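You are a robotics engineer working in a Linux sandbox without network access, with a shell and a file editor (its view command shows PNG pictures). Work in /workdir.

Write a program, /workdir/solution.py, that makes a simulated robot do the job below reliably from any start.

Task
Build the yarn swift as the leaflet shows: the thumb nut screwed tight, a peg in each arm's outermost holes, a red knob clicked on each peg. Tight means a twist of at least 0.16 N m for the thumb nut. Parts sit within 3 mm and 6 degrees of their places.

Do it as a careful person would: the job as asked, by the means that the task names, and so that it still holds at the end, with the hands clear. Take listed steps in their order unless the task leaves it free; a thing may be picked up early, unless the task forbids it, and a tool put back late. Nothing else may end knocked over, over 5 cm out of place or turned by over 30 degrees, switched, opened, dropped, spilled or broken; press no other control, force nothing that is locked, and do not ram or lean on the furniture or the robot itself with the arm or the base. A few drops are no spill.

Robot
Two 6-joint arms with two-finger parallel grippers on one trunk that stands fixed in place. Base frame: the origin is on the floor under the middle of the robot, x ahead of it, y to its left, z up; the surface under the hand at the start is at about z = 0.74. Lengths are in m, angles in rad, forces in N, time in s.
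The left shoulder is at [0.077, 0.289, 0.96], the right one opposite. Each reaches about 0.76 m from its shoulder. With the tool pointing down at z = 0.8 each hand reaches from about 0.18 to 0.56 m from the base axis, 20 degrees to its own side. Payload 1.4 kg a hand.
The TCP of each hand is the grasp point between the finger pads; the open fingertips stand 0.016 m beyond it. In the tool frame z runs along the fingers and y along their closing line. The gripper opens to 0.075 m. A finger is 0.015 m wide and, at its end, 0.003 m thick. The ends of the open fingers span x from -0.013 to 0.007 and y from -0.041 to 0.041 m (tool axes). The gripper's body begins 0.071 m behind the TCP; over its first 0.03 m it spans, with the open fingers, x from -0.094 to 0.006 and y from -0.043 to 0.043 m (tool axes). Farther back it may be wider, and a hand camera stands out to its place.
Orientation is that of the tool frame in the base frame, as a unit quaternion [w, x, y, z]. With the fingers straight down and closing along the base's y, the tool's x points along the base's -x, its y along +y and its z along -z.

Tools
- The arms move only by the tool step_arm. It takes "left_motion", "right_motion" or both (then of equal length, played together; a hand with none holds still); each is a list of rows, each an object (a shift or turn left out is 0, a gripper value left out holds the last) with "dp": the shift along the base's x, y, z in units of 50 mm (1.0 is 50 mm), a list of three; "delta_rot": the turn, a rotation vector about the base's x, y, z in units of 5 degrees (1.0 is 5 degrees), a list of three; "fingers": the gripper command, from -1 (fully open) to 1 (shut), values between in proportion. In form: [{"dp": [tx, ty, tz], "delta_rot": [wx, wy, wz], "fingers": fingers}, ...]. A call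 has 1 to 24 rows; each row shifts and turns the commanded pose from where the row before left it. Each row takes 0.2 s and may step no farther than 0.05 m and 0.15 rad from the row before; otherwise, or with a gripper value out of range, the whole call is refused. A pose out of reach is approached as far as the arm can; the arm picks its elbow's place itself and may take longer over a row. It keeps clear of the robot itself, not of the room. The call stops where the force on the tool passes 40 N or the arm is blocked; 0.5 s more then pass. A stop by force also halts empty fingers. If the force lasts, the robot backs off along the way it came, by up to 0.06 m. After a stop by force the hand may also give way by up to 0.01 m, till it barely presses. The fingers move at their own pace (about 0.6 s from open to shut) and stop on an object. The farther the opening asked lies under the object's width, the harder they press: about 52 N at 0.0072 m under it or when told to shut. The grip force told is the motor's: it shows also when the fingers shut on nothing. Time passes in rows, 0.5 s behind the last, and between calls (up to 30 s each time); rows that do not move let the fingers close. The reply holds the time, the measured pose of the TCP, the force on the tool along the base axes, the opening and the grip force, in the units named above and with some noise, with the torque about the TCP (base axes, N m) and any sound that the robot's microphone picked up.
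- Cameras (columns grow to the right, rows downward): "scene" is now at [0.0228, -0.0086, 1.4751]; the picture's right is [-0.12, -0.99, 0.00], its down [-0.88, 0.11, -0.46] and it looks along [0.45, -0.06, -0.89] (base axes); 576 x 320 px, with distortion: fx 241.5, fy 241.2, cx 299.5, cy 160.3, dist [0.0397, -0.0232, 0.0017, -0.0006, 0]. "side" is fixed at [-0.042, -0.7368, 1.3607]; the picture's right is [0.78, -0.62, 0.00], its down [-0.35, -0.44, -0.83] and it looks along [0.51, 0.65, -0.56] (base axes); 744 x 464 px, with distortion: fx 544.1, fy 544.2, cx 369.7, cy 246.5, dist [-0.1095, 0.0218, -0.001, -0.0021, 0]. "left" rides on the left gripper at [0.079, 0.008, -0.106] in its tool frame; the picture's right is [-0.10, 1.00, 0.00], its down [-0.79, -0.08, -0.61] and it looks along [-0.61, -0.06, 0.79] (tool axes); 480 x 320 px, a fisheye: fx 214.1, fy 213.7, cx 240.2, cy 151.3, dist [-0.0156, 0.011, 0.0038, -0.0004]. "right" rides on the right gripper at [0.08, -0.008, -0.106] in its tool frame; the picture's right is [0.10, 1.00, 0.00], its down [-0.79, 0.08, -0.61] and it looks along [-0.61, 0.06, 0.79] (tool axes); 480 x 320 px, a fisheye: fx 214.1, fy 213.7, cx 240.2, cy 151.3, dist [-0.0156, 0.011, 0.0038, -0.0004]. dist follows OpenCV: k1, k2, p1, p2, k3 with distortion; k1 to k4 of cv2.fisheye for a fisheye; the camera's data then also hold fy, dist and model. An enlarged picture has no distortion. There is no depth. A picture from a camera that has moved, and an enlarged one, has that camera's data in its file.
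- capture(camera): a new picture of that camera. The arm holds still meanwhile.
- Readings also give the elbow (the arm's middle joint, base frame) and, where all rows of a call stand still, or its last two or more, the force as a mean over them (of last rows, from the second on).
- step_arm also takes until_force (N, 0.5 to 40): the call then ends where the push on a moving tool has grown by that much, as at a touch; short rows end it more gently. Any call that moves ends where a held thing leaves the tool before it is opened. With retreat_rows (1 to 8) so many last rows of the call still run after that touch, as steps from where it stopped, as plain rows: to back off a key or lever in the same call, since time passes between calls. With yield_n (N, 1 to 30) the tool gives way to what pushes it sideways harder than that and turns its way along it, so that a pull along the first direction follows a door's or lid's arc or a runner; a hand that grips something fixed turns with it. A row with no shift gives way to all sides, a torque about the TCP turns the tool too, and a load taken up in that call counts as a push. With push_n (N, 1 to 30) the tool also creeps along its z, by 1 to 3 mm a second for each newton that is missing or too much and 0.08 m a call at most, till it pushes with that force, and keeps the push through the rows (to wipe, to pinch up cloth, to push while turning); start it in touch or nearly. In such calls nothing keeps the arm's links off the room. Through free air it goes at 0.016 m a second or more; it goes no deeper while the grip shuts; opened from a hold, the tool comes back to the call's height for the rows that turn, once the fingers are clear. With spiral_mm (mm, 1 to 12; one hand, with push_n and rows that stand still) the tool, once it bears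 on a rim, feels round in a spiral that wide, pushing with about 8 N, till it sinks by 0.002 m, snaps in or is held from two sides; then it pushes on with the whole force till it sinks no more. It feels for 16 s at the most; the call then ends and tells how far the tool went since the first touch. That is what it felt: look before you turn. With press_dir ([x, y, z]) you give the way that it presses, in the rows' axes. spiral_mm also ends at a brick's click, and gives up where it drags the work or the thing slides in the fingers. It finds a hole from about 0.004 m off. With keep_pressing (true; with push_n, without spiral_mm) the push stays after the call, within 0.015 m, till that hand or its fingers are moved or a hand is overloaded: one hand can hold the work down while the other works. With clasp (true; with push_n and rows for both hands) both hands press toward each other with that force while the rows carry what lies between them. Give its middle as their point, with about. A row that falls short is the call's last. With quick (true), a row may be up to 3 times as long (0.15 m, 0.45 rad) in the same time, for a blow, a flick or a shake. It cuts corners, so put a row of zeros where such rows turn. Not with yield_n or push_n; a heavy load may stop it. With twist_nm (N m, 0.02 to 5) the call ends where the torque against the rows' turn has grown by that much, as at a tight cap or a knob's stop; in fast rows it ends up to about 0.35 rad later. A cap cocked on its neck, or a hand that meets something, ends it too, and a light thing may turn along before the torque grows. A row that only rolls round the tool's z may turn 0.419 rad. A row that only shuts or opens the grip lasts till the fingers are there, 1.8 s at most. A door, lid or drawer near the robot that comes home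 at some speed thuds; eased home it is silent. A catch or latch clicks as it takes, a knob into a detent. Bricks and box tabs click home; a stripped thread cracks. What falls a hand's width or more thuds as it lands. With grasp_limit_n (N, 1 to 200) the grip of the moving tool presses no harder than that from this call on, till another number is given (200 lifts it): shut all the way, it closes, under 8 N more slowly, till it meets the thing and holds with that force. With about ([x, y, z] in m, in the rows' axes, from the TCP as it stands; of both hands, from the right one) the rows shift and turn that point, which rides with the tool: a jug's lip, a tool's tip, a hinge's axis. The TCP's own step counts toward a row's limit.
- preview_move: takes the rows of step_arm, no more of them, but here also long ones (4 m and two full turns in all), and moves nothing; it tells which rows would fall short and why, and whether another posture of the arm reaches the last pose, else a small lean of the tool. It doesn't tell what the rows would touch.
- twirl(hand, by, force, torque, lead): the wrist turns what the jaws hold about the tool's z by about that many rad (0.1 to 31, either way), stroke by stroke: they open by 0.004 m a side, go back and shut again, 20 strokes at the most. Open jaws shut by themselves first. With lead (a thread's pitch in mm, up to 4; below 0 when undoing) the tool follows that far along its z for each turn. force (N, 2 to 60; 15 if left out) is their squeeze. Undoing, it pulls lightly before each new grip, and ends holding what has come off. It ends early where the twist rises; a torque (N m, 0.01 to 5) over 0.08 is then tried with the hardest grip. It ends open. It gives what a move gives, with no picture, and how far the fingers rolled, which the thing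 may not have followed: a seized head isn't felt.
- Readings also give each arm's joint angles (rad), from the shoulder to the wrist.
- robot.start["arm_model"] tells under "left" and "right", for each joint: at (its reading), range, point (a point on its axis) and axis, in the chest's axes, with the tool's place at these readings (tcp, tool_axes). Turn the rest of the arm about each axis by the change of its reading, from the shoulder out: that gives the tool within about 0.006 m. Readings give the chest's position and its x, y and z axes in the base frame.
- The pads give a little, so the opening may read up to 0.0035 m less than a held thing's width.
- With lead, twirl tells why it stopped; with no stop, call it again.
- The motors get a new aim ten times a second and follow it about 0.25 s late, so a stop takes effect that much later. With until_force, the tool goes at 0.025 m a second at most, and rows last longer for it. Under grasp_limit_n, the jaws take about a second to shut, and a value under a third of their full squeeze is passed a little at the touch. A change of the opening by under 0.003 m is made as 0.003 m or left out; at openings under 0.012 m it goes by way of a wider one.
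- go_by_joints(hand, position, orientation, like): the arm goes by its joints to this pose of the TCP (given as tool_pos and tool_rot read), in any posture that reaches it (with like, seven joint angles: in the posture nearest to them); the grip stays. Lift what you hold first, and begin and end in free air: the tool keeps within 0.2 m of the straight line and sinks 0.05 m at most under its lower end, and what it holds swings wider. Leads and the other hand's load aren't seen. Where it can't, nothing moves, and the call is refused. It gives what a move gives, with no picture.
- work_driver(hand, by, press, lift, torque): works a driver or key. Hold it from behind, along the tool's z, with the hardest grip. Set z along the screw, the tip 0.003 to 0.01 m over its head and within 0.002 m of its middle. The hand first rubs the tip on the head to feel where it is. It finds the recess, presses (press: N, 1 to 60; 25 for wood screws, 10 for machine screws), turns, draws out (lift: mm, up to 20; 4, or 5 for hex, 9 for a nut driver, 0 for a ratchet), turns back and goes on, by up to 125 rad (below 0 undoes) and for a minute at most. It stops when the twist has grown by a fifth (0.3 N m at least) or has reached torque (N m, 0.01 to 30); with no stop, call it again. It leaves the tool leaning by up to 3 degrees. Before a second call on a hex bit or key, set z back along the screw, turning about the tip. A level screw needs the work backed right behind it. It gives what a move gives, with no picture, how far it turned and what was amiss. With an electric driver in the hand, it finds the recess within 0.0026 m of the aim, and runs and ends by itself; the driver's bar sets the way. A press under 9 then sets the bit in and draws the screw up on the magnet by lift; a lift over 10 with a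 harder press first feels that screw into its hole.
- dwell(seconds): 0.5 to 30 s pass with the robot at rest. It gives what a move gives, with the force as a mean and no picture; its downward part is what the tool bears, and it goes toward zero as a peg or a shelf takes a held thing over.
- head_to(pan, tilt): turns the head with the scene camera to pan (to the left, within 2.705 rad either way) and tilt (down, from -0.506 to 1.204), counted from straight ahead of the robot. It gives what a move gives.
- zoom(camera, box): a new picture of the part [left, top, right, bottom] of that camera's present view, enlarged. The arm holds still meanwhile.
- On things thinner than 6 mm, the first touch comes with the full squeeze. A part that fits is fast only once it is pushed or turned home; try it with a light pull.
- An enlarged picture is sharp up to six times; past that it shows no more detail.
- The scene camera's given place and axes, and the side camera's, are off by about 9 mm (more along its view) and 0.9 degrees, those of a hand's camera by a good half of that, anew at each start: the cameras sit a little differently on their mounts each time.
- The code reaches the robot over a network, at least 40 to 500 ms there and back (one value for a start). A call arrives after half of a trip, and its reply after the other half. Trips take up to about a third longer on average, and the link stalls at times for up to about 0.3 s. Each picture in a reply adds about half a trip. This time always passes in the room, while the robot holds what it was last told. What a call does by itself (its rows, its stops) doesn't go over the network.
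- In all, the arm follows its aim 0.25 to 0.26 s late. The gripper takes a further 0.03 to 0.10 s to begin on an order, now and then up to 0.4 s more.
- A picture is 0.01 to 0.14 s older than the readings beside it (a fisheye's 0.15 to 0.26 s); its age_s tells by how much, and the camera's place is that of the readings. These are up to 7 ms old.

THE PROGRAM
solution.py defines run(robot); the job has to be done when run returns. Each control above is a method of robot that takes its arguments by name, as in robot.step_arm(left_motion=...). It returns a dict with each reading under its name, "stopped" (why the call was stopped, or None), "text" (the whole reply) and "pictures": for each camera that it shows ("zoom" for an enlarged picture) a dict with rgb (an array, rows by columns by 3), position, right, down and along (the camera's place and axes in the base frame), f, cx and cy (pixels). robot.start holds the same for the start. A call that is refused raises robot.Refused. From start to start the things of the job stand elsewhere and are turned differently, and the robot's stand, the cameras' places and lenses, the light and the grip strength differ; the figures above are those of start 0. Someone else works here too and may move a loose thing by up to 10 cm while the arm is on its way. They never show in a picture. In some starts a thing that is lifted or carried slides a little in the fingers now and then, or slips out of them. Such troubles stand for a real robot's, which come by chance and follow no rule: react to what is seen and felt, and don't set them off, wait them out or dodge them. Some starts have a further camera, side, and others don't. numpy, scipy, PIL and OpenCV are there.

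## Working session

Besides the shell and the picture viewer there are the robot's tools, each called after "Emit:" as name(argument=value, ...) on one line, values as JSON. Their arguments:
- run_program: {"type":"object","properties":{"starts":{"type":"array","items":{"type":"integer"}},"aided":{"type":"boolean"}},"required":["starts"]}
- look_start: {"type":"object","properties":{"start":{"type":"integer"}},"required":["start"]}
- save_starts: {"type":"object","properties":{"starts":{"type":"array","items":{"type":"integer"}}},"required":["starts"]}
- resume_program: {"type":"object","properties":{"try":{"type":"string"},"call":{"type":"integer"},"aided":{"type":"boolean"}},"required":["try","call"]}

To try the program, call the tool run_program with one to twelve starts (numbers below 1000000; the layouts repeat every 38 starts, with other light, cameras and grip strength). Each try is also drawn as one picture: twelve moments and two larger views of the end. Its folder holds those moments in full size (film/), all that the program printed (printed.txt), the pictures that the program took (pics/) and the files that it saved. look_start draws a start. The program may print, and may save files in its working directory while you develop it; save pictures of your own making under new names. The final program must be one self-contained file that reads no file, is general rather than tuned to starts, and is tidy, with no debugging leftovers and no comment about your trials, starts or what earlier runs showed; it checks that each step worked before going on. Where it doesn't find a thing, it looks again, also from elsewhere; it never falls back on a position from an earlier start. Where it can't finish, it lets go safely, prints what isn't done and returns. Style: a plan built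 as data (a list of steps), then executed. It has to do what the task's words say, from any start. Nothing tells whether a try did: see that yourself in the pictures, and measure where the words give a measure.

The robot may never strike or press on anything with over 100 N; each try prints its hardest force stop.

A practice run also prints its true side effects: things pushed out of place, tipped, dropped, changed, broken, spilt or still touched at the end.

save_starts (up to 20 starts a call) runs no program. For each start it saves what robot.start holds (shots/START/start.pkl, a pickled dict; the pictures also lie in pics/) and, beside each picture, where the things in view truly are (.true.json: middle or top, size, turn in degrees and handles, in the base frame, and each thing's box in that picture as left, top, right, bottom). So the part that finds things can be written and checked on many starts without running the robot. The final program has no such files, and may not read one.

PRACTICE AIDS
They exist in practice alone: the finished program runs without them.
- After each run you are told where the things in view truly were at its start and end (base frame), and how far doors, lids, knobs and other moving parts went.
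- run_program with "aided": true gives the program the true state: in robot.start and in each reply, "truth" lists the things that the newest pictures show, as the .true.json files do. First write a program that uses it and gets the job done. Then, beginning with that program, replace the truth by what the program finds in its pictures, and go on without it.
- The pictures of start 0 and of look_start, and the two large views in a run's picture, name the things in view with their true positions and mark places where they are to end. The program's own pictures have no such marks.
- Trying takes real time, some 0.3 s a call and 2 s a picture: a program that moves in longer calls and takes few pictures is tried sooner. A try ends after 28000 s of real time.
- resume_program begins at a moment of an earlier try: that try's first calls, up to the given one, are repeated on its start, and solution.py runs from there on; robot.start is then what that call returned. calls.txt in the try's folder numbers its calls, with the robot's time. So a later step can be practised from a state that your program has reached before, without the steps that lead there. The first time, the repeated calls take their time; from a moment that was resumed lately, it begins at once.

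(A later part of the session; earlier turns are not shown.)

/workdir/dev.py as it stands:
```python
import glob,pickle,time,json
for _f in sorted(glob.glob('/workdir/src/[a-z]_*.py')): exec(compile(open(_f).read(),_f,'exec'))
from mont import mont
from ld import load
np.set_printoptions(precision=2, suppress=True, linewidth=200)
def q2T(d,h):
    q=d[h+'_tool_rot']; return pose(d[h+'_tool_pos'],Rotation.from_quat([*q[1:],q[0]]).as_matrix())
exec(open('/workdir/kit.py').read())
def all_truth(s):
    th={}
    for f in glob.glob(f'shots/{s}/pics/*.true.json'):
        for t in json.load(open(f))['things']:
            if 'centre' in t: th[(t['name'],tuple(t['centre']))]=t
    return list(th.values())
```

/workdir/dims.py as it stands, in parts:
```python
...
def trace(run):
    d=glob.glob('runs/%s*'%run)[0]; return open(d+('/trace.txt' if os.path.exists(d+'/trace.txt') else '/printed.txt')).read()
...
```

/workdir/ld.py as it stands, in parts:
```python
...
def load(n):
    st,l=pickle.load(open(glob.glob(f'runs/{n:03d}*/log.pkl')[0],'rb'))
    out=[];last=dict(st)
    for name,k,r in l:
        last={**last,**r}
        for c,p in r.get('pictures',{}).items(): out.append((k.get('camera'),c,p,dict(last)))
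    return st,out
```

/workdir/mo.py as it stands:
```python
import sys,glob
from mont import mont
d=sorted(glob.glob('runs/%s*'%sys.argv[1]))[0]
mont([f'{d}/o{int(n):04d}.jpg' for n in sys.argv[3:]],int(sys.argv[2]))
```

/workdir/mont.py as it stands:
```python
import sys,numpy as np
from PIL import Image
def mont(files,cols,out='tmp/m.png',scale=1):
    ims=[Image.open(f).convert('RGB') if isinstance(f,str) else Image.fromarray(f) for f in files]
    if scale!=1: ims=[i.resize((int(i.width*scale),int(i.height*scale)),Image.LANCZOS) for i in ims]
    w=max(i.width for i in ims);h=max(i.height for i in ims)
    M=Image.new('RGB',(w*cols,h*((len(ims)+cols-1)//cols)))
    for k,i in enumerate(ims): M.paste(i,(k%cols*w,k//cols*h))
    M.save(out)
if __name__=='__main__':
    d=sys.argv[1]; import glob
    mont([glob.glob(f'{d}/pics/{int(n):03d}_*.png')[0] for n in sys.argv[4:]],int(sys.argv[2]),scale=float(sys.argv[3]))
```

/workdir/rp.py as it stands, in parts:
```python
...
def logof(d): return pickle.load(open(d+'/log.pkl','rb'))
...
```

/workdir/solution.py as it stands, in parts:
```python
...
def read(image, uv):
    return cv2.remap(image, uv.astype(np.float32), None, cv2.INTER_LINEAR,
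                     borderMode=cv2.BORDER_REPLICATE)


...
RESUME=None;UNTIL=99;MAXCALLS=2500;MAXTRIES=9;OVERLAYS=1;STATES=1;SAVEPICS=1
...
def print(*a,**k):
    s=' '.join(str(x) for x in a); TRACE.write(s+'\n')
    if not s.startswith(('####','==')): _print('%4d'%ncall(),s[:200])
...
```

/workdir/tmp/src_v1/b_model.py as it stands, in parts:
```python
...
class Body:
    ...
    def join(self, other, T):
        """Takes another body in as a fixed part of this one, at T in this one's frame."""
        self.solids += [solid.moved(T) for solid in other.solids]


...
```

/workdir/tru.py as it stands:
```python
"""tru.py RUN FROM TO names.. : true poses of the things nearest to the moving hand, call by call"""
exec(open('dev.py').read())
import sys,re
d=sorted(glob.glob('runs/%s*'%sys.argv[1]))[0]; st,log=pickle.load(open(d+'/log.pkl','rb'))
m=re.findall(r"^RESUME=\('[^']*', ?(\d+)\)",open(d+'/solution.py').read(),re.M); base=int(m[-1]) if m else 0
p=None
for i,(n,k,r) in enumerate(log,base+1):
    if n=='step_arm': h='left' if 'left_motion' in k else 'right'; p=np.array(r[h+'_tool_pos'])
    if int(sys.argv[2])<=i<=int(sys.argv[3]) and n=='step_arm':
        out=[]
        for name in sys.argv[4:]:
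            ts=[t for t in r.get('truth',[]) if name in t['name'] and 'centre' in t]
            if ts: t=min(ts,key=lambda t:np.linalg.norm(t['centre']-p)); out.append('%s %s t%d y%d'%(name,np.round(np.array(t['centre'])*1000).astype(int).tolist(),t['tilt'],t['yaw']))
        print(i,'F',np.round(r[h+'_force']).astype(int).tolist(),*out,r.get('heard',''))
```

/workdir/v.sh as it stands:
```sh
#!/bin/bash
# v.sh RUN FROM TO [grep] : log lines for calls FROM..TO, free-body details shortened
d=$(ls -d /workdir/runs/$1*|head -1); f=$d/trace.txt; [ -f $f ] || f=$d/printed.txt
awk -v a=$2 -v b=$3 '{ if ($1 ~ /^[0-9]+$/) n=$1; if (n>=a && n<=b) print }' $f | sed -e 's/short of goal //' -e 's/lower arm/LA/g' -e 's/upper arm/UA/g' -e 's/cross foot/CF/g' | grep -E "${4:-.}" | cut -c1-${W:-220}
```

```bash
cd /workdir && W=150 ./v.sh 040_start16 0 900 "find|take <|####|^[a-z]|forget|relocate|turn_arms|!!|set_down|-> press_knob" | grep -v "heard" | cut -c1-260 | head -90
```

```text
   6  find 0.35 | UA@[620, -304, 749] t0 0.78 E[-5,-9,0]y1t0/0 | CF@[547, 181, 749] t0 0.88 E[-8,-14,0]y0t0/0 | LA@[617, 125, 749] t0 0.70 E[-8,-10,0]
   6  find 0.55 | LA@[623, 128, 749] t0 0.80 E[-2,-7,0]y-0t0/0 | UA@[622, -302, 749] t0 0.79 E[-3,-7,0]y0t0/0 | CF@[553, 188, 749] t0 0.90 E[-2,-7,0]y
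#### done: find the parts 13 calls
  13 take <c14.2 right foot@[482, -87, 749] pitch 8 along 38 roll 0 tilt 0>
  20  forget foot@[482, -87, 749]
  21 set_down right 
#### done: set the foot within reach 16 calls
  29 take <c6.3 left CF@[553, 188, 749] pitch 24 along -38 roll 5 tilt 0>
  38  forget CF@[552, 188, 749]
#### done: lap the CF over the foot 33 calls
  62 take <c2.1 right spacer@[357, 88, 749] pitch 12 along 0 roll 0 tilt 0>
  66 take <c2.2 right spacer@[409, 58, 749] pitch 20 along 0 roll 0 tilt 0>
  74  forget spacer@[410, 58, 749]
#### done: put the spacer on the bolt 38 calls
 100 take <c1.5 right washer@[474, 104, 757] pitch 28 along 0 roll 0 tilt 0>
 107  forget washer@[473, 104, 757]
#### done: put the washer on the bolt 42 calls
 142 take <c16.9 left LA@[623, 128, 749] pitch 25 along -45 roll 14 tilt 0>
 153  forget LA@[623, 128, 749]
the LA did not go in; once more
the LA did not go in; once more
#### done: put the arm with its notch up on the bolt 52 calls
 194 take <c5.6 right UA@[622, -302, 749] pitch 8 along 28 roll 14 tilt 0>
 201  forget UA@[622, -303, 749]
#### done: lap the other arm over it 31 calls
 225 relocate nut@[348, 15, 749]
 225  turn_arms 0.785
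 232  relocate nut@[348, 15, 749]
 232   take <c2.6 left nut@[348, 15, 749] pitch 4 along 0 roll 0 tilt 0>
 241    forget nut@[347, 13, 749]
 242   set_down left 
 250 take <c3.4 right nut@[374, 193, 749] pitch 28 along 0 roll 0 tilt 0>
 257  forget nut@[375, 194, 749]
#### done: put the thumb nut on the bolt 54 calls
#### done: screw the thumb nut tight 118 calls
 397 turn_arms 0.774 0.140
 404 take <c2.2 right peg@[537, -320, 752] pitch 12 along 0 roll 0 tilt 0>
 413  forget peg@[537, -320, 752]
#### done: push peg 1 into an outermost hole 37 calls
 434 turn_arms 0.042 0.140
 434 take <c2.4 right peg@[537, -365, 752] pitch 20 along 0 roll 0 tilt 0>
 443  forget peg@[537, -365, 752]
#### done: push peg 2 into an outermost hole 37 calls
 471 turn_arms 0.042 0.140
 471 take <c3.7 right peg@[536, -455, 752] pitch 36 along 0 roll 0 tilt 0>
 480  forget peg@[537, -455, 752]
#### done: push peg 3 into an outermost hole 39 calls
 510 turn_arms 0.049 0.140
 510 take <c4.9 right peg@[537, -410, 752] pitch 12 along 0 roll 0 tilt 0>
 519  forget peg@[537, -409, 752]
#### done: push peg 4 into an outermost hole 37 calls
 547 turn_arms 0.054 0.140
 547 take <c2.1 right knob@[492, -386, 749] pitch 12 along 0 roll 0 tilt 0>
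 555  forget knob@[492, -384, 749]
 584   -> press_knob True
#### done: click knob 1 onto a peg 41 calls
 588 turn_arms 0.077 0.140
 588 take <c2.5 right knob@[362, -477, 749] pitch 4 along 0 roll 0 tilt 0>
 596  forget knob@[361, -478, 749]
 618   -> press_knob True
#### done: click knob 2 onto a peg 34 calls
 622 turn_arms 0.078 0.140
 622 turn_arms 1.571
 631 turn_arms 0.083 0.140
 631 take <c3.2 left knob@[349, -81, 749] pitch 12 along 0 roll 0 tilt 0>
 637   forget knob@[349, -81, 749]
click knob 3 onto a peg: the knob is not where it was
#### done: find the parts 5 calls
 644 turn_arms 0.077 0.140
 644 relocate knob@[541, -501, 747]
 644  take <c5.3 right knob@[541, -501, 747] pitch 36 along 0 roll 0 tilt 35>
 647 turn_arms 0.077 0.140
 647 relocate knob@[542, -504, 746]
 647  take <c4.4 right knob@[542, -504, 746] pitch 28 along 0 roll 0 tilt 27>
 658   forget knob@[539, -504, 746]
 659  set_down right 
 667 turn_arms 0.077 0.140
 667 take <c2.4 right knob@[367, -404, 749] pitch 12 along 0 roll 0 tilt 0>
 673  forget knob@[368, -406, 749]
 695   -> press_knob False
the knob did not go in; once more
 719   -> press_knob False
the knob did not go in; once more
 742   -> press_knob False
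the knob did not go in; once more
 782   -> press_knob False
the knob did not go in; once more
click knob 3 onto a peg: the knob does not go in
 790 forget peg@[352, -1, 809]
#### done: find the parts 5 calls
```

```bash
cd /workdir && W=260 ./v.sh 040_start16 620 644 | sed -E 's/\| (UA|foot) [^|]*//g'; python3 tru.py 040_start16 620 640 knob; python3 mo.py 040_start16 1 634 637
```

```text
 622  look [0 -0.4 -1.2 0 0.2 -0.2] board 0.97 | LA [0.2 0 0 0.1 -0.1 0.2] 0.97/119 E[-4,-7,0]y-0t1/0 | peg [0.5 -0.5 -0.1 0 0.1 0.2] 1.00/47 E[-4,-7,-1]
#### done: click knob 2 onto a peg 34 calls
== checkpoint real 1647s call 622
 622 turn_arms 0.078 0.140
 622 turn_arms 1.571
 622  push_arms 1.571
 623   travel left [260, 370, 1010] off [-1.3 0.9 0 -0.2 0.5 0]
 625   grip 0.000 ->0.0000
 625   travel right [402, -22, 865] off [0.5 -0.9 2.0 0.2 -0.1 0]
 626   look [0.5 0.9 -0.6 0.1 0 0.3] board 0.95 | LA [0.3 0.2 -0.1 -0.2 0.5 -0.3] 0.99/108 E[-4,-6,0]y-1t0/0 
 629   soft  [0.5 0.2 2.6 0.1 -0.3 -0.1] F [5.3 2.8 -1.2] tz -0.04 open 0.0000
 631   look [1.8 0 -0.1 -0.2 0 -0.2] board 0.93 | LA [-0.3 0.7 -0.1 -0.5 -0.1 -0.5] 0.96/101 E[-3,-7,0]y0t1/0 
 631   -> push_arms True
 631 turn_arms 0.083 0.140
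 631 take <c3.2 left knob@[349, -81, 749] pitch 12 along 0 roll 0 tilt 0>
 632  travel right [260, -370, 1010] off [1.1 -0.9 -1.9 0.5 0.7 -1.2]
 635  grip 0.040 ->0.0400
 635  travel left [359, -72, 817] off [0.4 2.1 -2.6 0.4 0.3 0.1]
 635  inspect left knob@[349, -81, 749]
 637   look [1.0 0.3 -0.9 0.3 -0.7 -0.4] board 0.93 | knob [0 0 0 0 0 0] 0.00/0 E[-3,-7,0]t0/0
 637   forget knob@[349, -81, 749]
click knob 3 onto a peg: the knob is not where it was
 637 recover
 638  soft  [0.3 0 -0.1 -0.1 -0.1 0] F [-2.6 3.4 -1.0] tz -0.02 open 0.0400
 639  soft  [0.4 -1.1 5.6 -0.5 -0.5 -0.1] F [-0.5 0.2 -2.2] tz 0.02 open 0.0400
== checkpoint real 1707s call 639
 641 travel left [260, 370, 1010] off [0.8 0.1 -0.3 0 -0.4 -0.2]
#### done: find the parts 5 calls
== checkpoint real 1715s call 644
 644 turn_arms 0.077 0.140
 644 relocate knob@[541, -501, 747]
 644  take <c5.3 right knob@[541, -501, 747] pitch 36 along 0 roll 0 tilt 35>
620 F [-1, -1, -2] knob [320, -220, 901] t0 y81 
623 F [-3, -2, -3] knob [343, 6, 900] t0 y-63 
624 F [-7, -6, -1] knob [343, 6, 900] t0 y-63 
625 F [-3, -4, 0] knob [343, 6, 900] t0 y-63 
627 F [0, 1, 3] knob [343, 6, 900] t0 y-63 
628 F [5, 3, -1] knob [352, -74, 759] t0 y43 
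629 F [5, 3, -1] knob [320, -223, 900] t0 y28 
630 F [-1, 0, -3] knob [320, -223, 900] t0 y28 
632 F [3, -1, 2] knob [320, -223, 900] t0 y28 
633 F [-1, -1, 0] knob [352, -74, 759] t0 y43 
634 F [0, 0, 2] knob [352, -74, 759] t0 y43 
635 F [1, -2, 1] knob [352, -74, 759] t0 y43 
638 F [-3, 3, -1] knob [352, -74, 759] t0 y43 
639 F [0, 0, -2] knob [352, -74, 759] t0 y43 
640 F [4, 1, 2] knob [352, -74, 759] t0 y43 Traceback (most recent call last):
  File "/workdir/mo.py", line 4, in <module>
    mont([f'{d}/o{int(n):04d}.jpg' for n in sys.argv[3:]],int(sys.argv[2]))
    ~~~~^^^^^^^^^^^^^^^^^^^^^^^^^^^^^^^^^^^^^^^^^^^^^^^^^^^^^^^^^^^^^^^^^^^
  File "/workdir/mont.py", line 4, in mont
    ims=[Image.open(f).convert('RGB') if isinstance(f,str) else Image.fromarray(f) for f in files]
         ~~~~~~~~~~^^^
    fp = builtins.open(filename, "rb")
FileNotFoundError: [Errno 2] No such file or directory: 'runs/040_start16/o0634.jpg'
```

```bash
cd /workdir && python3 mo.py 040_start16 1 637
```

```text
(no output)
```

View /workdir/tmp/m.png

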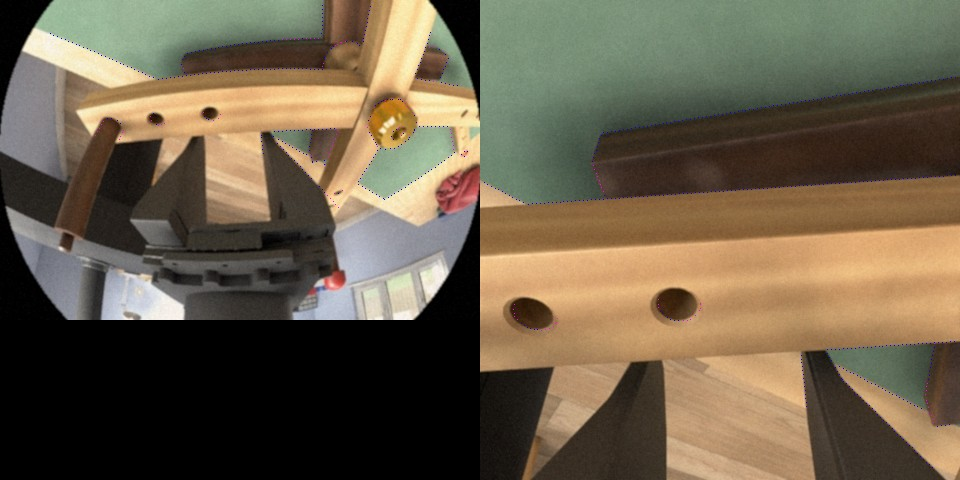

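```bash
cd /workdir && W=260 ./v.sh 040_start16 667 720 | sed -E 's/\| (UA|foot|LA) [^|]*//g'; python3 tru.py 040_start16 684 700 knob peg
```

```text
 667    look [0.1 0.4 -0.3 0 0 0.2] board 1.00 | knob [-2.6 0.8 0 0 0 0.1] 1.00/93 E[-4,-8,0]t0/0
 667 turn_arms 0.077 0.140
 667 take <c2.4 right knob@[367, -404, 749] pitch 12 along 0 roll 0 tilt 0>
 668  travel right [355, -401, 817] off [6.4 -0.4 4.5 -0.5 -0.9 0.2]
 668  inspect right knob@[367, -404, 749]
 670   look [1.0 -1.0 0.5 -0.3 0 0.1] board 0.99 | knob [-0.3 0 0 0 0 0.3] 1.00/82 E[-4,-8,0]t0/0
 671  trim 0 x [-0.9 -0.4 -0.8 0.1 0 0.2] -> [-0.9 -0.4 -0.8 0.1 0 0.2] left 0.6
 672  grip 0.000 ->0.0226
 673  look [-0.5 -1.9 0.1 0.1 -0.1 -0.3] board 0.98 | knob [1.1 -1.4 0 0 0 0] 1.00/27 E[-3,-9,-1]t0/0
 673  forget knob@[368, -406, 749]
 674  -> take True
 674 insert right peg@[342, -1, 810] 
 675  travel right [340, -3, 939] off [3.7 -2.2 -2.6 -0.2 -0.4 0.4]
 675  watcher right 
 676   travel left [350, 240, 1030] off [-0.7 -0.7 -2.8 -0.4 0.7 0.2]
 677   look [-1.7 4.7 0.3 -0.2 0.5 0.3] board 0.90
 677  line_up right peg@[342, -1, 810]  0.007 left 0
 679   look [-1.9 6.3 -2.7 -0.3 -0.2 0.4] board 0.88 | knob [0.2 0 0.1 0 0 0] 0.81/68 E[-4,-5,0]t0/1 
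 680   cross [-0.6 -0.1 0.7 0 1.0 0] 1.00/17 E[-4,-6,0]t1/1 base 0.97/58 E[-4,-6,0]t0/0 
 682   trim 2 x [6 -7 -15 2 -1 0] -> [0 0.4 0.4 2.0 -1.3 1.1] left 0.8
 683   look [0.4 -0.7 -0.4 -0.1 0.2 -0.4] board 1.00 | knob [0 0 -0.2 0 -0.1 0] 0.81/43 E[-4,-5,1]t1/0 
 684   cross [-0.3 0 0.3 0 0.8 0] 1.00/17 E[-4,-6,2]t2/0 base 0.93/60 E[-4,-6,1]t0/0 
 686   trim 2 x [-0.9 1.7 1.1 2.7 -2.2 1.5] -> [-0.4 -0.4 0.7 2.5 -1.9 1.1] left 1.0
 687  soft  [0.1 0.3 -0.4 -0.2 0.1 0.1] F [-3.3 -3.0 0.7] tz -0.05 open 0.0226
 687  press_knob right  
 688   soft  [-1.6 0.3 -5.4 0 0.5 -0.7] F [3.1 5.6 3.4] tz 0.06 open 0.0226
 689   press [1.0 -1.3 -7.8] went [0.3 -4.7 -5.0 -1.0 0.2 -0.3] F [-0.9 0.7 6.9]
 690   press [2 -2 -12] went [0.3 -3.4 -3.0 -1.0 -0.3 0] F [-1 2 12]
 691   press [2 -2 -15] went [-0.1 -1.9 -1.6 -0.5 0 0.2] F [-2 1 15]
 692   press [2 -3 -18] went [-0.5 -1.1 -1.8 -0.3 0.1 0.3] F [-2 2 19]
 693   press [3 -3 -21] went [-1.2 -1.5 -2.7 -0.5 0.3 0.3] F [-2 3 22]
 694   press [3 -4 -23] went [-0.1 -0.2 -2.7 0 0 0.3] F [-2 4 25]
 695   soft  [-4 -7 -12 -2 2 -0] F [1.3 2.9 6.0] tz -0.04 open 0.0226
 695   -> press_knob False
the knob did not go in; once more
 696  soft  [2.8 1.6 4.2 0.5 0.1 -0.4] F [-0.5 -0.1 -3.5] tz -0.06 open 0.0226
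 696  line_up right peg@[341, 0, 810]  0.007 left -0.002
 698   look [-0.9 0.5 -0.4 -0.2 0.2 0.4] board 0.88 | knob [0.3 0 -0.4 0 -0.2 0] 0.86/71 E[-3,-6,1]t1/2 
 699   cross [0 0 0 0 0.4 0] 0.87/15 E[-3,-6,1]t1/2 base 1.00/52 E[-2,-6,0]t0/0 
 704   trim 5 x [7.3 0.5 -1.9 1.4 -0.6 -1.3] -> [0.1 0.4 -1.7 0.9 0.3 -2.3] left 0.9
 705   look [0.5 0.1 0.6 0.1 -0.1 -0.2] board 0.82 | knob [0 0.1 -0.1 0 -0.1 0] 0.75/44 E[-4,-6,1]t1/3 
 706   cross [-0.2 -0.1 0.3 0 -0.3 0] 1.00/15 E[-4,-6,1]t1/3 base 0.96/54 E[-3,-6,1]t0/0 
 708   trim 2 x [-0.8 0.5 -2.1 0.5 0.7 -1.8] -> [0 -0.1 -1.3 0.3 0.3 -0.4] left 0.7
 709   look [-0.1 0.2 0.3 0 -0.1 0.1] board 0.85 | knob [0 0 -0.1 0 -0.1 0] 0.70/43 E[-3,-6,1]t1/3 
 710   cross [-0.2 0 0.2 0 -0.1 0] 1.00/15 E[-4,-6,1]t1/3 base 0.98/53 E[-3,-6,1]t0/0 
 710   trim 0 x [0 0 -1.9 0.2 0.4 -0.6] -> [0 0 -1.9 0.2 0.4 -0.6] left 1.0
 711  soft  [0.4 0.2 -0.1 -0.2 0.1 0] F [-1.7 -1.2 1.5] tz 0.01 open 0.0226
 711  press_knob right  
 712   soft  [-0.8 -0.7 -3.9 -0.6 0.5 -0.1] F [-0.6 0.4 3.6] tz 0.06 open 0.0226
 713   press [1.0 -1.3 -7.8] went [1.0 -3.1 -4.3 -0.5 0.1 -0.4] F [-2.3 0.7 8.0]
 714   press [2 -2 -12] went [0.7 -3.2 -3.1 -0.9 -0.3 -0.2] F [-1 2 14]
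 715   press [2 -2 -15] went [0.3 -1.2 -1.6 -0.2 0 -0.1] F [-1 3 16]
 716   press [2 -3 -18] went [-0.5 -0.5 -1.6 -0.1 0.1 -0.1] F [-4 2 20]
 717   press [3 -3 -21] went [-0.8 -1.2 -2.7 -0.3 0.3 0] F [-4 4 23]
 718   press [3 -4 -23] went [0.4 0.4 -1.8 0 0 0.1] F [-3 5 27]
 719   !! right {'heard': 'snap'}
 719   soft  [-2 -4 -11 -2 1 -0] F [-2.4 -0.4 5.9] tz 0.01 open 0.0226
 719   -> press_knob False
the knob did not go in; once more
 720  soft  [-0.8 2.6 3.8 0.4 0.1 0.4] F [-1.1 0.9 -2.8] tz -0.07 open 0.0226
 720  line_up right peg@[344, -1, 810]  0.007 left 0.002
685 F [4, 3, -1] knob [347, 6, 912] t0 y21 peg [347, 6, 912] t0 y21 
686 F [2, 2, 0] knob [346, 7, 912] t0 y22 peg [346, 7, 912] t0 y22 
687 F [-3, -3, 1] knob [345, 6, 902] t1 y22 peg [345, 6, 902] t1 y22 
688 F [3, 6, 3] knob [340, 12, 889] t6 y24 peg [340, 12, 889] t6 y24 
689 F [-1, 1, 7] knob [341, 9, 887] t7 y24 peg [341, 9, 887] t7 y24 
690 F [-1, 2, 12] knob [341, 6, 885] t7 y24 peg [341, 6, 885] t7 y24 
691 F [-2, 1, 15] knob [341, 4, 884] t8 y24 peg [341, 4, 884] t8 y24 
692 F [-2, 2, 19] knob [341, 3, 883] t8 y24 peg [341, 3, 883] t8 y24 
693 F [-2, 3, 22] knob [341, 3, 882] t8 y24 peg [341, 3, 882] t8 y24 
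694 F [-2, 4, 25] knob [342, 3, 880] t8 y25 peg [342, 3, 880] t8 y25 
695 F [1, 3, 6] knob [342, 7, 886] t8 y25 peg [342, 7, 886] t8 y25 
696 F [0, 0, -4] knob [340, 6, 915] t2 y23 peg [340, 6, 915] t2 y23 
700 F [0, -1, 2] knob [346, 7, 916] t3 y23 peg [346, 7, 916] t3 y23 
```

```bash
cd /workdir && cat kd.py | head -30; python3 tru.py 040_start16 686 696 "peg knob" "swift peg" "swift foot"; python3 tru.py 040_start16 711 721 "peg knob" "swift peg" "swift foot"
```

```text
"""true knob-over-peg offsets through each knob press"""
exec(open('rp.py').read())
import re
for d in sorted(sum([glob.glob('runs/%s*'%a) for a in sys.argv[1:]],[])):
    st,log=logof(d); tx=open(d+'/trace.txt').read()
    for a,z in zip(re.finditer(r'(\d+) +press_knob (\w+)',tx),re.finditer(r'(\d+) +-> press_knob (\w+)',tx)):
        out=[]
        for i in range(int(a[1])-1,int(z[1])):
            r=log[i][2]; p=np.array(r[a[2]+'_tool_pos'])
            k,g=[min([t for t in r['truth'] if t['name']==n and 'centre' in t],key=lambda t:np.linalg.norm(t['centre']-p+Z*h)) for n,h in(('peg knob',0),('swift peg',.05))]
            out.append('%.0f%s'%(np.linalg.norm(np.array(k['centre'])-g['centre'])*1000,'*'*('heard' in r)))
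            if i==int(a[1])-1: lat=np.round((np.array(k['centre'])-g['centre'])[:2]*1000).astype(int).tolist(),g['tilt']
        print(d[5:],a[1],z[2],lat,' '.join(out))
686 F [2, 2, 0] peg knob [346, 7, 912] t0 y22 swift peg [345, 6, 854] t0 y37 swift foot [444, -120, 794] t0 y42 
687 F [-3, -3, 1] peg knob [345, 6, 902] t1 y22 swift peg [345, 6, 854] t0 y37 swift foot [444, -120, 794] t0 y42 
688 F [3, 6, 3] peg knob [340, 12, 889] t6 y24 swift peg [344, 9, 841] t5 y37 swift foot [444, -120, 794] t0 y42 
689 F [-1, 1, 7] peg knob [341, 9, 887] t7 y24 swift peg [344, 8, 839] t4 y37 swift foot [444, -120, 794] t1 y42 
690 F [-1, 2, 12] peg knob [341, 6, 885] t7 y24 swift peg [344, 6, 837] t3 y38 swift foot [444, -119, 794] t1 y42 
691 F [-2, 1, 15] peg knob [341, 4, 884] t8 y24 swift peg [344, 5, 836] t4 y38 swift foot [444, -119, 794] t1 y42 
692 F [-2, 2, 19] peg knob [341, 3, 883] t8 y24 swift peg [344, 4, 835] t4 y38 swift foot [444, -119, 794] t1 y42 
693 F [-2, 3, 22] peg knob [341, 3, 882] t8 y24 swift peg [344, 4, 834] t4 y39 swift foot [444, -120, 794] t1 y42 
694 F [-2, 4, 25] peg knob [342, 3, 880] t8 y25 swift peg [344, 4, 833] t4 y39 swift foot [444, -120, 794] t1 y43 
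695 F [1, 3, 6] peg knob [342, 7, 886] t8 y25 swift peg [345, 6, 838] t3 y39 swift foot [445, -120, 794] t1 y43 
696 F [0, 0, -4] peg knob [340, 6, 915] t2 y23 swift peg [346, 5, 854] t0 y40 swift foot [445, -121, 794] t0 y43 
711 F [-2, -1, 2] peg knob [346, 4, 902] t2 y23 swift peg [346, 5, 854] t1 y40 swift foot [445, -121, 794] t0 y43 
712 F [-1, 0, 4] peg knob [344, 12, 889] t6 y22 swift peg [346, 9, 841] t5 y39 swift foot [445, -121, 794] t0 y43 
713 F [-2, 1, 8] peg knob [344, 10, 886] t6 y22 swift peg [347, 9, 838] t4 y39 swift foot [445, -120, 794] t1 y43 
714 F [-1, 2, 14] peg knob [344, 7, 884] t7 y22 swift peg [347, 7, 837] t3 y39 swift foot [444, -120, 794] t1 y43 
715 F [-1, 3, 16] peg knob [345, 6, 883] t7 y22 swift peg [347, 7, 836] t2 y39 swift foot [445, -120, 794] t1 y43 
716 F [-4, 2, 20] peg knob [345, 6, 882] t7 y22 swift peg [347, 6, 835] t2 y39 swift foot [445, -120, 794] t1 y43 
717 F [-4, 4, 23] peg knob [345, 6, 881] t7 y22 swift peg [347, 6, 834] t2 y39 swift foot [445, -121, 794] t1 y43 
718 F [-3, 5, 27] peg knob [346, 7, 880] t7 y22 swift peg [348, 6, 833] t2 y39 swift foot [445, -121, 795] t1 y43 
719 F [-2, 0, 6] peg knob [345, 8, 884] t6 y22 swift peg [349, 7, 838] t4 y39 swift foot [446, -121, 794] t1 y43 snap
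720 F [-1, 1, -3] peg knob [347, 3, 915] t2 y22 swift peg [348, 4, 868] t2 y39 swift foot [446, -122, 794] t0 y43 
```

```bash
cd /workdir && python3 kd.py 040 | cut -c1-200
```

```text
040_start10 712 True ([-1, -1], 2) 48 48 48 46* 47 46
040_start10 744 True ([0, 0], 0) 48 48 47 47 47* 46 46
040_start10 792 True ([-1, -1], 1) 48 48 47 47 47 46* 47 46
040_start10 846 True ([0, 0], 1) 49 48 47 47 47* 46 47
040_start14 538 True ([0, 0], 1) 48 48 47 47 47 46* 46 46
040_start14 579 True ([0, 0], 1) 48 48 47 48 46* 47 47
040_start14 617 True ([0, 0], 1) 49 48 48 47 46* 47 47
040_start14 681 True ([1, 0], 1) 48 48 47 47 46* 46 46
040_start16 577 True ([0, 0], 0) 50 48 48 47 47 47* 47 47
040_start16 612 True ([-1, 0], 1) 48 48 48 47 47* 46 47
040_start16 687 False ([0, 0], 0) 48 48 48 48 48 48 48 47 48
040_start16 711 False ([0, -1], 1) 48 48 48 47 47 47 47 47 46*
040_start16 734 False ([0, -1], 2) 47 47 46 46 46 46 46 47 47
040_start16 777 False ([-3, 0], 3) 47 47 47 47 47 47
040_start17 504 True ([0, 0], 1) 48 47 48 47 46* 46 47
040_start17 536 False ([0, -1], 1) 48 49 48 47 47 48 49 48
040_start17 554 True ([0, -1], 1) 48 48 48 47 47* 47 47
040_start17 596 True ([0, 0], 1) 49 47 47 48 46* 46 47
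040_start17 657 True ([1, 2], 0) 53 47 47 48 47 47* 46 47
040_start19 582 True ([0, 0], 1) 49 49 47 48 47* 46 46
040_start19 618 True ([0, 0], 1) 49 47 48 48 47 47* 46 47
040_start19 657 True ([-2, -1], 2) 49 48 47 47 46* 46 47
040_start44 557 True ([-1, 0], 1) 48 48 48 47 47* 46 47
040_start44 599 True ([0, 0], 0) 48 48 48 48 47* 46 47
040_start44 630 True ([0, 0], 0) 48 48 47 47 46* 46 46
040_start44 674 True ([-1, 0], 1) 48 47 48 48 47* 46 47
040_start5 505 True ([0, 0], 1) 49 47 48 48 46* 46 47
040_start5 535 True ([0, 1], 0) 50 48 48 47 47* 47 47
040_start5 580 True ([0, 0], 1) 52 47 48 48 47* 46 47
040_start5 626 True ([0, -1], 1) 51 48 48 47 47* 46 46
040_start9 546 True ([0, 0], 0) 49 47 48 47 47* 46 46
040_start9 586 True ([1, 0], 0) 49 48 48 47 47* 46 46
040_start9 627 True ([0, 0], 0) 49 48 48 47 46* 47 47
040_start9 696 True ([0, -1], 1) 49 48 47 47* 47 46
```

```bash
cd /workdir && cat > kt.py <<'EOF'
"""knob/peg/foot tilts and force just before the snap"""
exec(open('rp.py').read())
import re
for d in sorted(sum([glob.glob('runs/%s*'%a) for a in sys.argv[1:]],[])):
    st,log=logof(d); tx=open(d+'/trace.txt').read()
    m=re.findall(r"^RESUME=\('[^']*', ?(\d+)\)",open(d+'/solution.py').read(),re.M); base=int(m[-1]) if m else 0
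    for a,z in zip(re.finditer(r'(\d+) +press_knob (\w+)',tx),re.finditer(r'(\d+) +-> press_knob (\w+)',tx)):
        out=[]
        for i in range(int(a[1]),int(z[1])):
            r=log[i-base][2]; p=np.array(r[a[2]+'_tool_pos'])
            k,g,f=[min([t for t in r['truth'] if t['name']==n and 'centre' in t] or [dict(tilt=-1,centre=p)],key=lambda t:np.linalg.norm(t['centre']-p+Z*h)) for n,h in(('peg knob',0),('swift peg',.05),('swift foot',0))]
            out.append('%d/%d/%d:%d%s'%(k['tilt'],g['tilt'],f['tilt'],r[a[2]+'_force'][2],'*'*('heard' in r)))
            if 'heard' in r: break
        print(d[9:],a[1],a[2][0],z[2][0],' '.join(out))
EOF
python3 kt.py 040
```

```text
start10 712 r T 7/4/0:2 6/5/1:8 6/5/1:14*
start10 744 r T 5/4/0:2 5/4/0:7 5/3/0:11 5/1/0:15*
start10 792 r T 5/4/0:1 5/3/0:5 5/2/0:11 5/2/0:14 5/2/0:17*
start10 846 r T 6/5/0:2 6/5/0:7 6/5/0:13 6/5/0:18*
start14 538 r T 7/6/1:3 7/6/1:7 7/6/1:11 7/6/1:15 7/7/1:18*
start14 579 r T 5/5/0:0 6/4/0:8 6/3/0:13 6/2/0:15*
start14 617 r T 6/6/0:4 6/5/0:9 6/5/0:12 6/6/0:17*
start14 681 r T 4/5/0:3 5/4/0:7 5/2/0:12 5/1/0:16*
start16 577 r T 6/5/1:4 6/5/1:7 6/5/1:11 7/3/1:15 7/3/1:17*
start16 612 r T 6/5/0:4 6/6/0:9 6/5/0:14 5/5/0:16*
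start16 687 r F 6/5/0:3 7/4/1:6 7/3/1:12 8/4/1:15 8/4/1:18 8/4/1:21 8/4/1:24 8/3/1:6
start16 711 r F 6/5/0:3 6/4/1:8 7/3/1:13 7/2/1:15 7/2/1:19 7/2/1:23 7/2/1:26 6/4/1:5*
start16 734 r F 6/6/0:3 6/6/1:8 6/6/1:13 6/6/1:17 6/6/1:19 6/6/1:22 6/6/2:23 7/7/1:6
start16 777 r F 9/9/1:11 10/10/1:10 10/10/1:12 10/9/1:15 10/10/1:5
start17 504 r T 7/6/0:1 7/6/1:7 7/6/1:12 7/7/1:16*
start17 536 r F 5/3/0:2 5/1/0:8 6/1/0:13 6/1/0:17 6/1/0:19 6/3/0:3 6/3/0:3
start17 554 r T 5/4/0:2 6/4/0:10 6/2/0:15 6/2/0:17*
start17 596 r T 7/7/0:3 7/6/1:9 7/6/1:13 7/7/1:17*
start17 657 r T 5/5/0:2 5/5/1:8 5/5/1:13 6/2/1:15 6/2/1:20*
start19 582 r T 6/9/0:4 7/6/0:6 7/6/0:12 7/6/0:15*
start19 618 r T 6/6/0:2 6/5/1:6 6/6/1:10 6/6/1:14 6/4/1:18*
start19 657 r T 7/8/1:4 8/6/1:8 8/7/1:12 8/7/1:15*
start44 557 r T 7/4/0:2 6/5/1:7 6/5/1:12 6/4/1:17*
start44 599 l T 6/5/0:2 6/6/0:8 6/6/0:14 6/6/0:16*
start44 630 r T 6/5/0:4 6/5/0:9 6/5/0:13 6/4/0:17*
start44 674 r T 6/5/0:3 5/6/1:10 5/6/1:15 5/5/1:18*
start5 505 r T 6/6/0:5 6/6/0:10 6/6/0:14 6/6/0:18*
start5 535 r T 5/5/0:2 5/4/1:9 5/4/1:14 5/3/1:16*
start5 580 r T 5/6/0:2 6/5/1:8 6/5/1:14 6/5/1:18*
start5 626 r T 5/4/0:3 5/3/1:7 5/1/1:14 5/1/1:16*
start9 546 r T 7/5/0:3 6/6/1:8 6/6/1:13 6/6/1:17*
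start9 586 r T 5/6/0:4 5/4/0:8 5/4/0:12 6/1/0:15*
start9 627 r T 2/1/0:-1 4/2/0:7 4/2/0:14 4/2/0:16*
start9 696 r T 3/5/0:-1 4/2/0:10 3/1/0:16*
```

```bash
cd /workdir && W=420 ./v.sh 040_start19 0 53 "find|take <|####|^[a-z]|forget|relocate|turn_arms|!!|set_down" | sed -E 's/\| (UA|foot|LA|CF|peg|washer)@[^|]*//g'; W=200 ./v.sh 040_start19 660 800 | sed -E 's/\| (UA|foot|LA) [^|]*//g' | grep -v "grip\|checkpoint" | head -70; python3 -c "
import json,glob
t=json.load(open(sorted(glob.glob('shots/19/pics/*scene.true.json'))[0]))
for x in (t if isinstance(t,list) else t.get('things',t)):
    if 'knob' in x['name'] or 'board' in x['name']: print({k:x[k] for k in x if k in('name','centre','tilt')})"
```

```text
   6  find 0.35 
   6  find 0.55 
   9  find 0.55 MISSING
  13  find 0.55 MISSING
  17  find 0.55 MISSING
  21  find 0.55 MISSING
  25  find 0.55 MISSING
  29  find 0.55 MISSING
  33  find 0.55 MISSING
  37  find 0.55 | knob@[171, -395, 740] t0 1.00 E[-3,9,-4]t0/28 
#### done: find the parts 37 calls
  37 take <c9.4 right foot@[332, -67, 749] pitch 0 along 38 roll 0 tilt 0>
  44  forget foot@[332, -68, 749]
  45 set_down right 
#### done: set the foot within reach 16 calls
  53 relocate nut@[194, 49, 749]
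  53  take <c5.2 left nut@[194, 49, 749] pitch -20 along 0 roll 0 tilt 0>
 660   press [2 2 -12] went [-0.1 0.5 -2.6 -0.1 -0.2 0.1] F [-1 -1 12]
 661   !! right {'heard': 'snap'}
 661   press [2 2 -15] went [-0.2 0.4 -2.8 -0.1 0.2 0] F [-1 -0 16]
 662   soft  [1.3 1.0 -3.6 0.1 -0.1 -0.1] F [1.1 -0.6 6.0] tz 0.03 open 0.0229
 663   soft  [-0.9 1.0 1.5 0.3 0.3 0.1] F [-4.4 -2.2 -2.1] tz -0.04 open 0.0229
 663   -> press_knob True
 663  let_go right 0.045
 667  look [-0.7 0.5 -0.5 0.1 0.1 0.2] board 0.89 
#### done: click knob 3 onto a peg 38 calls
 667 survey knob
 668  travel left [260, 370, 1010] off [-0.9 0.5 -0.7 0 0 0.3]
 669  travel right [260, -370, 1010] off [-1.2 1.4 -0.1 0.4 -0.2 -0.1]
 672  find 0.55 MISSING
 672  view_from left -0.100 0.220 70
 673   travel left [300, 153, 929] off [1.8 0.8 2.2 0 -0.9 0.1]
 675   look [2.5 1.7 2.6 -0.1 0.4 0] board 0.93 
 675  find 0.55 MISSING
 675  view_from right -0.100 0.220 70
 676   travel left [260, 370, 1010] off [0.2 0.3 0.1 -0.3 0 -0.3]
 677   travel right [300, -287, 929] off [-1.0 1.9 -3.4 -0.6 0.3 0.4]
 679   look [-7.9 -3.3 -1.3 -0.6 -1.8 -0.3] board 0.72 
 679  find 0.55 MISSING
 679  view_from left -0.100 0.080 20
 680   travel right [260, -370, 1010] off [-2.4 -2.4 2.4 -0.1 -0.9 -0.2]
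 681   travel left [300, 13, 929] off [1.2 4.9 -4.4 1.0 0.3 0.7]
 683   look [-2.1 -3.6 -1.8 0.2 -0.3 -0.2] board 0.88 
 683  find 0.55 MISSING
 683  view_from right -0.100 0.080 20
 684   travel left [260, 370, 1010] off [3.0 -1.0 1.7 -0.1 -0.4 -0.6]
 685   travel right [300, -147, 929] off [-0.2 0.1 2.3 0.8 0.8 -0.9]
 687   look [6.8 2.3 3.7 0.3 1.6 0.4] board 0.93 
 687  find 0.55 MISSING
 687  view_from left -0.080 0.330 0
 688   travel right [260, -370, 1010] off [-1.1 1.5 -0.5 0.1 0.5 1.0]
 689   travel left [300, 263, 929] off [-1.8 0.1 0.9 0.1 0 0.3]
 691   look [0.5 0 0.9 -0.3 -0.1 0] board 0.94 
 691  find 0.55 MISSING
 691  view_from right -0.080 0.330 0
 692   travel left [260, 370, 1010] off [3.1 -0.6 0.5 -0.2 -0.3 -0.3]
 693   travel right [300, -397, 929] off [1.0 -0.1 -0.5 0 0 0.2]
 695   look [-1.7 -3.6 -1.8 0 -0.5 -0.2] board 0.80 
 695  find 0.55 MISSING
 695  view_from left -0.020 0.250 -50
 696   travel right [260, -370, 1010] off [-0.2 -2.1 -0.2 -0.3 -0.1 -0.3]
 697   travel left [312, 183, 929] off [-1.6 0.8 -3.1 0.2 0 0.1]
 699   look [-2.7 3.5 -1.7 -0.4 -0.6 -0.2] board 0.93 
 699  find 0.55 MISSING
 699  view_from right -0.020 0.250 -50
 700   travel left [260, 370, 1010] off [-1.5 -0.4 -0.8 0 -0.2 -0.3]
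 701   travel right [314, -317, 929] off [-1.4 -2.3 0.3 0.4 -0.6 -0.3]
 703   look [-0.2 -0.7 1.9 0.7 -0.3 0.4] board 0.80 
 703  find 0.55 | knob@[171, -395, 740] t0 1.00 E[-2,9,-4]t0/27 
 703 turn_arms -0.072 0.140
 703 relocate knob@[171, -395, 740]
 703  forget knob@[171, -395, 740]
click knob 4 onto a peg: no hand can take the knob
 703 recover
 704  soft  [0.7 0.7 0 0.3 0 0] F [0.3 0.1 0.1] tz 0.02 open 0.0747
 705  soft  [0.3 1.0 0.2 0.1 -0.4 0.1] F [0.7 -0.5 -2.1] tz 0.01 open 0.0747
 706 travel right [260, -370, 1010] off [0.4 -0.7 0.1 0 -0.3 0.3]
#### done: find the parts 4 calls
 709 survey knob
 712  find 0.55 MISSING
 712  view_from left -0.100 0.220 70
 713   travel left [300, 153, 929] off [0.6 -2.0 -2.1 0.4 0.1 0.5]
 715   look [3.9 -0.3 2.9 0.6 0.8 0.4] board 0.91 
 715  find 0.55 MISSING
 715  view_from right -0.100 0.220 70
 716   travel left [260, 370, 1010] off [-2.1 1.2 2.3 -0.1 0 0]
 717   travel right [300, -287, 929] off [-1.6 4.3 -2.1 -0.6 -0.2 0.4]
{'name': 'peg knob', 'centre': [0.427, -0.468, 0.759], 'tilt': 0}
{'name': 'peg knob', 'centre': [0.232, -0.262, 0.759], 'tilt': 0}
{'name': 'peg knob', 'centre': [0.293, -0.329, 0.759], 'tilt': 0}
{'name': 'peg knob', 'centre': [0.174, -0.404, 0.754], 'tilt': 28}
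{'name': 'swift project board', 'centre': [0.345, -0.08, 0.753], 'tilt': 0}
```

```bash
cd /workdir && python3 mo.py 040_start19 1 37 703 6
```

```text
(no output)
```

```bash
cd /workdir && cat src/e_find.py
```

```text
# --------------------------------------------------------------------------- finding the parts

CELL = 2 * MM                                             # the grid of a view from above
GRID = np.mgrid[-0.22:0.24:CELL, -0.5:0.5:CELL, 0:1].transpose(1, 2, 3, 0)[:, :, 0]
BARS = ("foot", "cross foot", "lower arm", "upper arm")
ALIKE = (BARS, ("washer",), ("peg",), ("knob",), ("spacer", "nut"))
TOPPLED = pose(R=turn(Y * np.pi / 2))


def on_top(T, shift=4.0, yaw=3.0):
    """How the pose of a thing on a level top may differ from T."""
    yaw *= 4 if abs(T[2, 2]) < 0.5 else 1
    return carry_over(spread([shift, shift, 0.02], [0.01, 0.01, yaw]), pose(R=T[:3, :3]))


def rests(kind, x, y, yaw, toppled):
    """Poses, in the board's frame, in which a loose part can lie with its middle over a point."""
    radius, height = extent(kind)
    out = np.r_[[x, y] - np.clip([x, y], *MAT.T * MM), 0]
    off, centred = np.linalg.norm(out), pose(-Z * height / 2)
    held = [T for T in FIXTURES.get(kind, []) if np.hypot(*(T[:2, 3] - (x, y))) < 0.012]
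    if held or kind == "peg" and toppled != 1:
        return held
    if toppled == 1:
        return [flat(x, y, radius - STEP * MM * (off > 0), yaw) @ TOPPLED @ centred]
    poses = [flat(x, y, 0, yaw)] * bool(off < 0.004 or kind in BARS and off < radius)
    poses += [flat(x, y, -STEP * MM, yaw)] * bool(off > radius - 0.004)
    if 0 < off < radius + 0.004 and kind not in BARS:
        leans = np.arange(10, 37) * DEG
        beyond = (STEP * MM / np.sin(leans) - radius) * np.cos(leans)
        k = np.abs(beyond + height / 2 * np.sin(leans) - off).argmin()
        z = height / 2 * np.cos(leans[k]) - beyond[k] * np.tan(leans[k])
        poses.append(pose((x, y, z), turn(np.cross(Z, unit(out)) * leans[k])) @ centred)
    return [T @ upended(kind) for T in poses] if toppled else poses


def favour(tones, stuff, behind):
    """How much more like a stuff colours are than like what else would show there."""
    misfits = [np.min([np.linalg.norm((tones - looks[k]) * [1, 1, 0.6], axis=-1) for looks in PALETTE], 0)
               for k in (behind, stuff)]
    return np.subtract(*np.minimum(misfits, 0.45)) * (behind != STUFF.index("unknown"))


def find_board(sight):
    """The pose of the board that best covers the green in the first view."""
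    view, cell = sight.views[0], 4 * MM
    grid = np.mgrid[0:0.9:cell, -0.8:0.8:cell, TOP:TOP + 1].transpose(1, 2, 3, 0)[:, :, 0]
    uv = view.project(apply(inv(sight.C), grid))
    green = (read(view.green, uv) - 0.02) * view.shows(uv)
    plan = np.mgrid[-0.32:0.321:cell, -0.48:0.481:cell, 0:1].transpose(1, 2, 3, 0)[:, :, 0]
    best = (0.2, None)
    for yaw in np.arange(-20, 21) * DEG:
        xy = (plan @ turn(Z * yaw))[..., :2] / MM
        on_mat, on_rack = (((xy > part[:, 0]) & (xy < part[:, 1])).all(-1) for part in (MAT, RACK))
        score = cv2.filter2D(green, -1, (on_mat - 2.0 * on_rack) / on_mat.sum(),
                             borderType=cv2.BORDER_CONSTANT)
        if score.max() > best[0]:
            best = (score.max(), flat(*grid[np.unravel_index(score.argmax(), score.shape)], yaw))
    return best[1]


class Search:
    """Looks for parts in what a sight shows beyond the bodies that are known, other than
    where phantoms turned out not to be."""

    def __init__(self, sight, bodies, phantoms=()):
        self.sight, self.bodies, self.board, self.phantoms = sight, list(bodies), bodies[0], phantoms

    def spots(self, kind, lying, count):
        """The places and yaws where a part's top view best matches the pictures."""
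        radius, height = extent(kind)
        stance = pose(Z * radius) @ TOPPLED @ pose(-Z * height / 2) if lying else pose()
        half = 0.19 if kind in BARS else 0.05
        plan = np.mgrid[-half:half + 1e-6:CELL, -half:half + 1e-6:CELL, -3:-2].reshape(3, -1).T
        depth, stuffs, _ = cast([(Body(kind, pose()), pose(-3 * Z) @ stance)], unit(plan))
        P = apply(inv(self.sight.C) @ self.board.T,
                  GRID + Z * (3 - np.median(depth[np.isfinite(depth)])))
        depth, behind, _ = (a.reshape(P.shape[:2]) for a in cast(
            self.sight.place(self.bodies), unit(P.reshape(-1, 3))))
        tones, seen = np.zeros(P.shape, np.float32), np.zeros(P.shape[:2], bool)
        for view in self.sight.views:
            uv = view.project(P)
            shown = view.shows(uv) & (P[..., 2] > 0.02)
            tones[shown], seen[shown] = read(view.tones, uv)[shown], True
        seen &= depth > np.linalg.norm(P, axis=-1) - 0.004
        side = int(np.sqrt(len(plan)))
        layers = [(favour(tones, stuff, behind) * seen,
                   np.float32(stuffs == stuff).reshape(side, side) * (3 if STUFF[stuff] == "hole" else 1))
                  for stuff in set(stuffs) - {STUFF.index("unknown")}]
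        yaws = (np.arange(0, 180, 3) if kind in BARS else np.arange(0, 360, 15) if lying else [0])
        scores = np.zeros((len(yaws), *seen.shape), np.float32)
        for score, yaw in zip(scores, yaws):
            spin = cv2.getRotationMatrix2D((side // 2, side // 2), float(yaw), 1)
            for gain, mask in layers:
                score += cv2.filter2D(gain, -1, cv2.warpAffine(mask, spin, (side, side)),
                                      borderType=cv2.BORDER_CONSTANT)
        score, found = scores.max(0), []
        for _ in range(count):
            k = np.unravel_index(score.argmax(), score.shape)
            yaw = yaws[scores[(slice(None), *k)].argmax()] * DEG
            found.append((*GRID[k][:2], yaw, lying))
            away = np.abs((GRID - GRID[k]) @ turn(Z * yaw))
            score[(away[..., 0] < (half if kind in BARS else 1.5 * radius)) & (away[..., 1] < 1.5 * radius)] = -np.inf
        return found

    def gain(self, body):
        """By how much the colours are better explained with the body: summed over its
        area in square mm, and on average."""
        M = self.sight.frame(body) @ body.T
        corners = apply(M, np.vstack([solid.corners for solid in body.solids]))
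        view = max(self.sight.views, key=lambda v: v.f[0] * v.shows(v.project(corners)).mean() ** 3)
        low, high = (np.clip(f(view.project(corners), 0), 0, view.size) for f in (np.min, np.max))
        step = max(1, np.sqrt(np.prod(high - low) / 8000))
        uv = np.mgrid[low[0]:high[0] + 1:step, low[1]:high[1] + 1:step].reshape(2, -1).T
        uv = uv[view.shows(uv, 0)]
        if len(uv) < 20:
            return 0.0, 0.0
        rays = view.rays(uv)
        depth, stuff, _ = cast([(body, M)], rays)
        far, behind, _ = cast(self.sight.place([b for b in self.bodies if b is not body]), rays)
        tones = read(view.tones, uv[None])[0]
        shown = depth < far - 0.001
        gains = favour(tones, stuff, behind)[shown]
        return gains @ (step * depth[shown] / view.f[0] / MM) ** 2, gains.sum() / max(len(gains), 20)

    def trial(self, kind, T):
        """A part fitted to the pictures from a pose in the board's frame."""
        T = self.board.T @ T
        body = Body(kind, T, on_top(T))
        self.sight.fit(self.bodies + [body], [body], (6, 4, 3), camera=False, only=[body])
        body.total, body.mean = self.gain(body)
        body.merit = body.total * (0.3 + body.support) * (0.75 if tilt_of(T) > 1 else 1)
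        return body

    def resettle(self, body, thorough=False):
        """The best of the ways in which a part can rest about where it seems to be."""
        for thorough in (thorough, False):
            T = inv(self.board.T) @ body.T
            x, y, _ = apply(inv(self.board.T), body.middle)
            yaw = np.arctan2(T[1, 2], T[0, 2])
            yaws = range(0, 360, 30) if thorough else (0, 180) * (body.toppled == 1)
            ways = [(yaw, 0)] + [(yaw + more * DEG, 1) for more in yaws]
            ways += [(yaw, 2)] * (body.kind in ("nut", "knob") and (thorough or body.toppled == 2))
            poses = [rest for way in ways for rest in rests(body.kind, x, y, *way)]
            body = max([self.trial(body.kind, T) for T in poses], key=lambda b: b.merit, default=body)
        return body

    def find(self, kinds, sure=0.55):
        """As many of these kinds of parts as the pictures show with that much support."""
        known = len(self.bodies)
        for group in ALIKE:
            wanted = [kind for kind in kinds if kind in group]
            self.accept([self.trial(kind, T) for kind in set(wanted)
                         for T in FIXTURES.get(kind, [])], wanted, sure)
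            while wanted and self.accept(self.trials(wanted), wanted, sure):
                pass
        return self.bodies[known:]

    def trials(self, wanted):
        found = []
        for kind in sorted(set(wanted)):
            for lying in [False] * (kind != "peg") + [True] * (kind not in BARS + ("washer",)):
                found += [self.trial(kind, T) for spot in self.spots(kind, lying, len(wanted) + 2)
                          for T in rests(kind, *spot)]
        return [b if b.kind in BARS else self.resettle(b) for b in found if b.merit > 15]

    def accept(self, trials, wanted, sure):
        count = len(wanted)
        for body in sorted(trials, key=lambda b: -b.merit):
            if (body.kind in wanted and body.support > sure
                    and not any(other.kind == body.kind and np.linalg.norm(other.middle - body.middle) < 0.015
                                for other in self.phantoms)
                    and self.gain(body)[0] > max(0.7 * body.total, 15)):
                wanted.remove(body.kind)
                self.bodies.append(body)
        return len(wanted) < count
```

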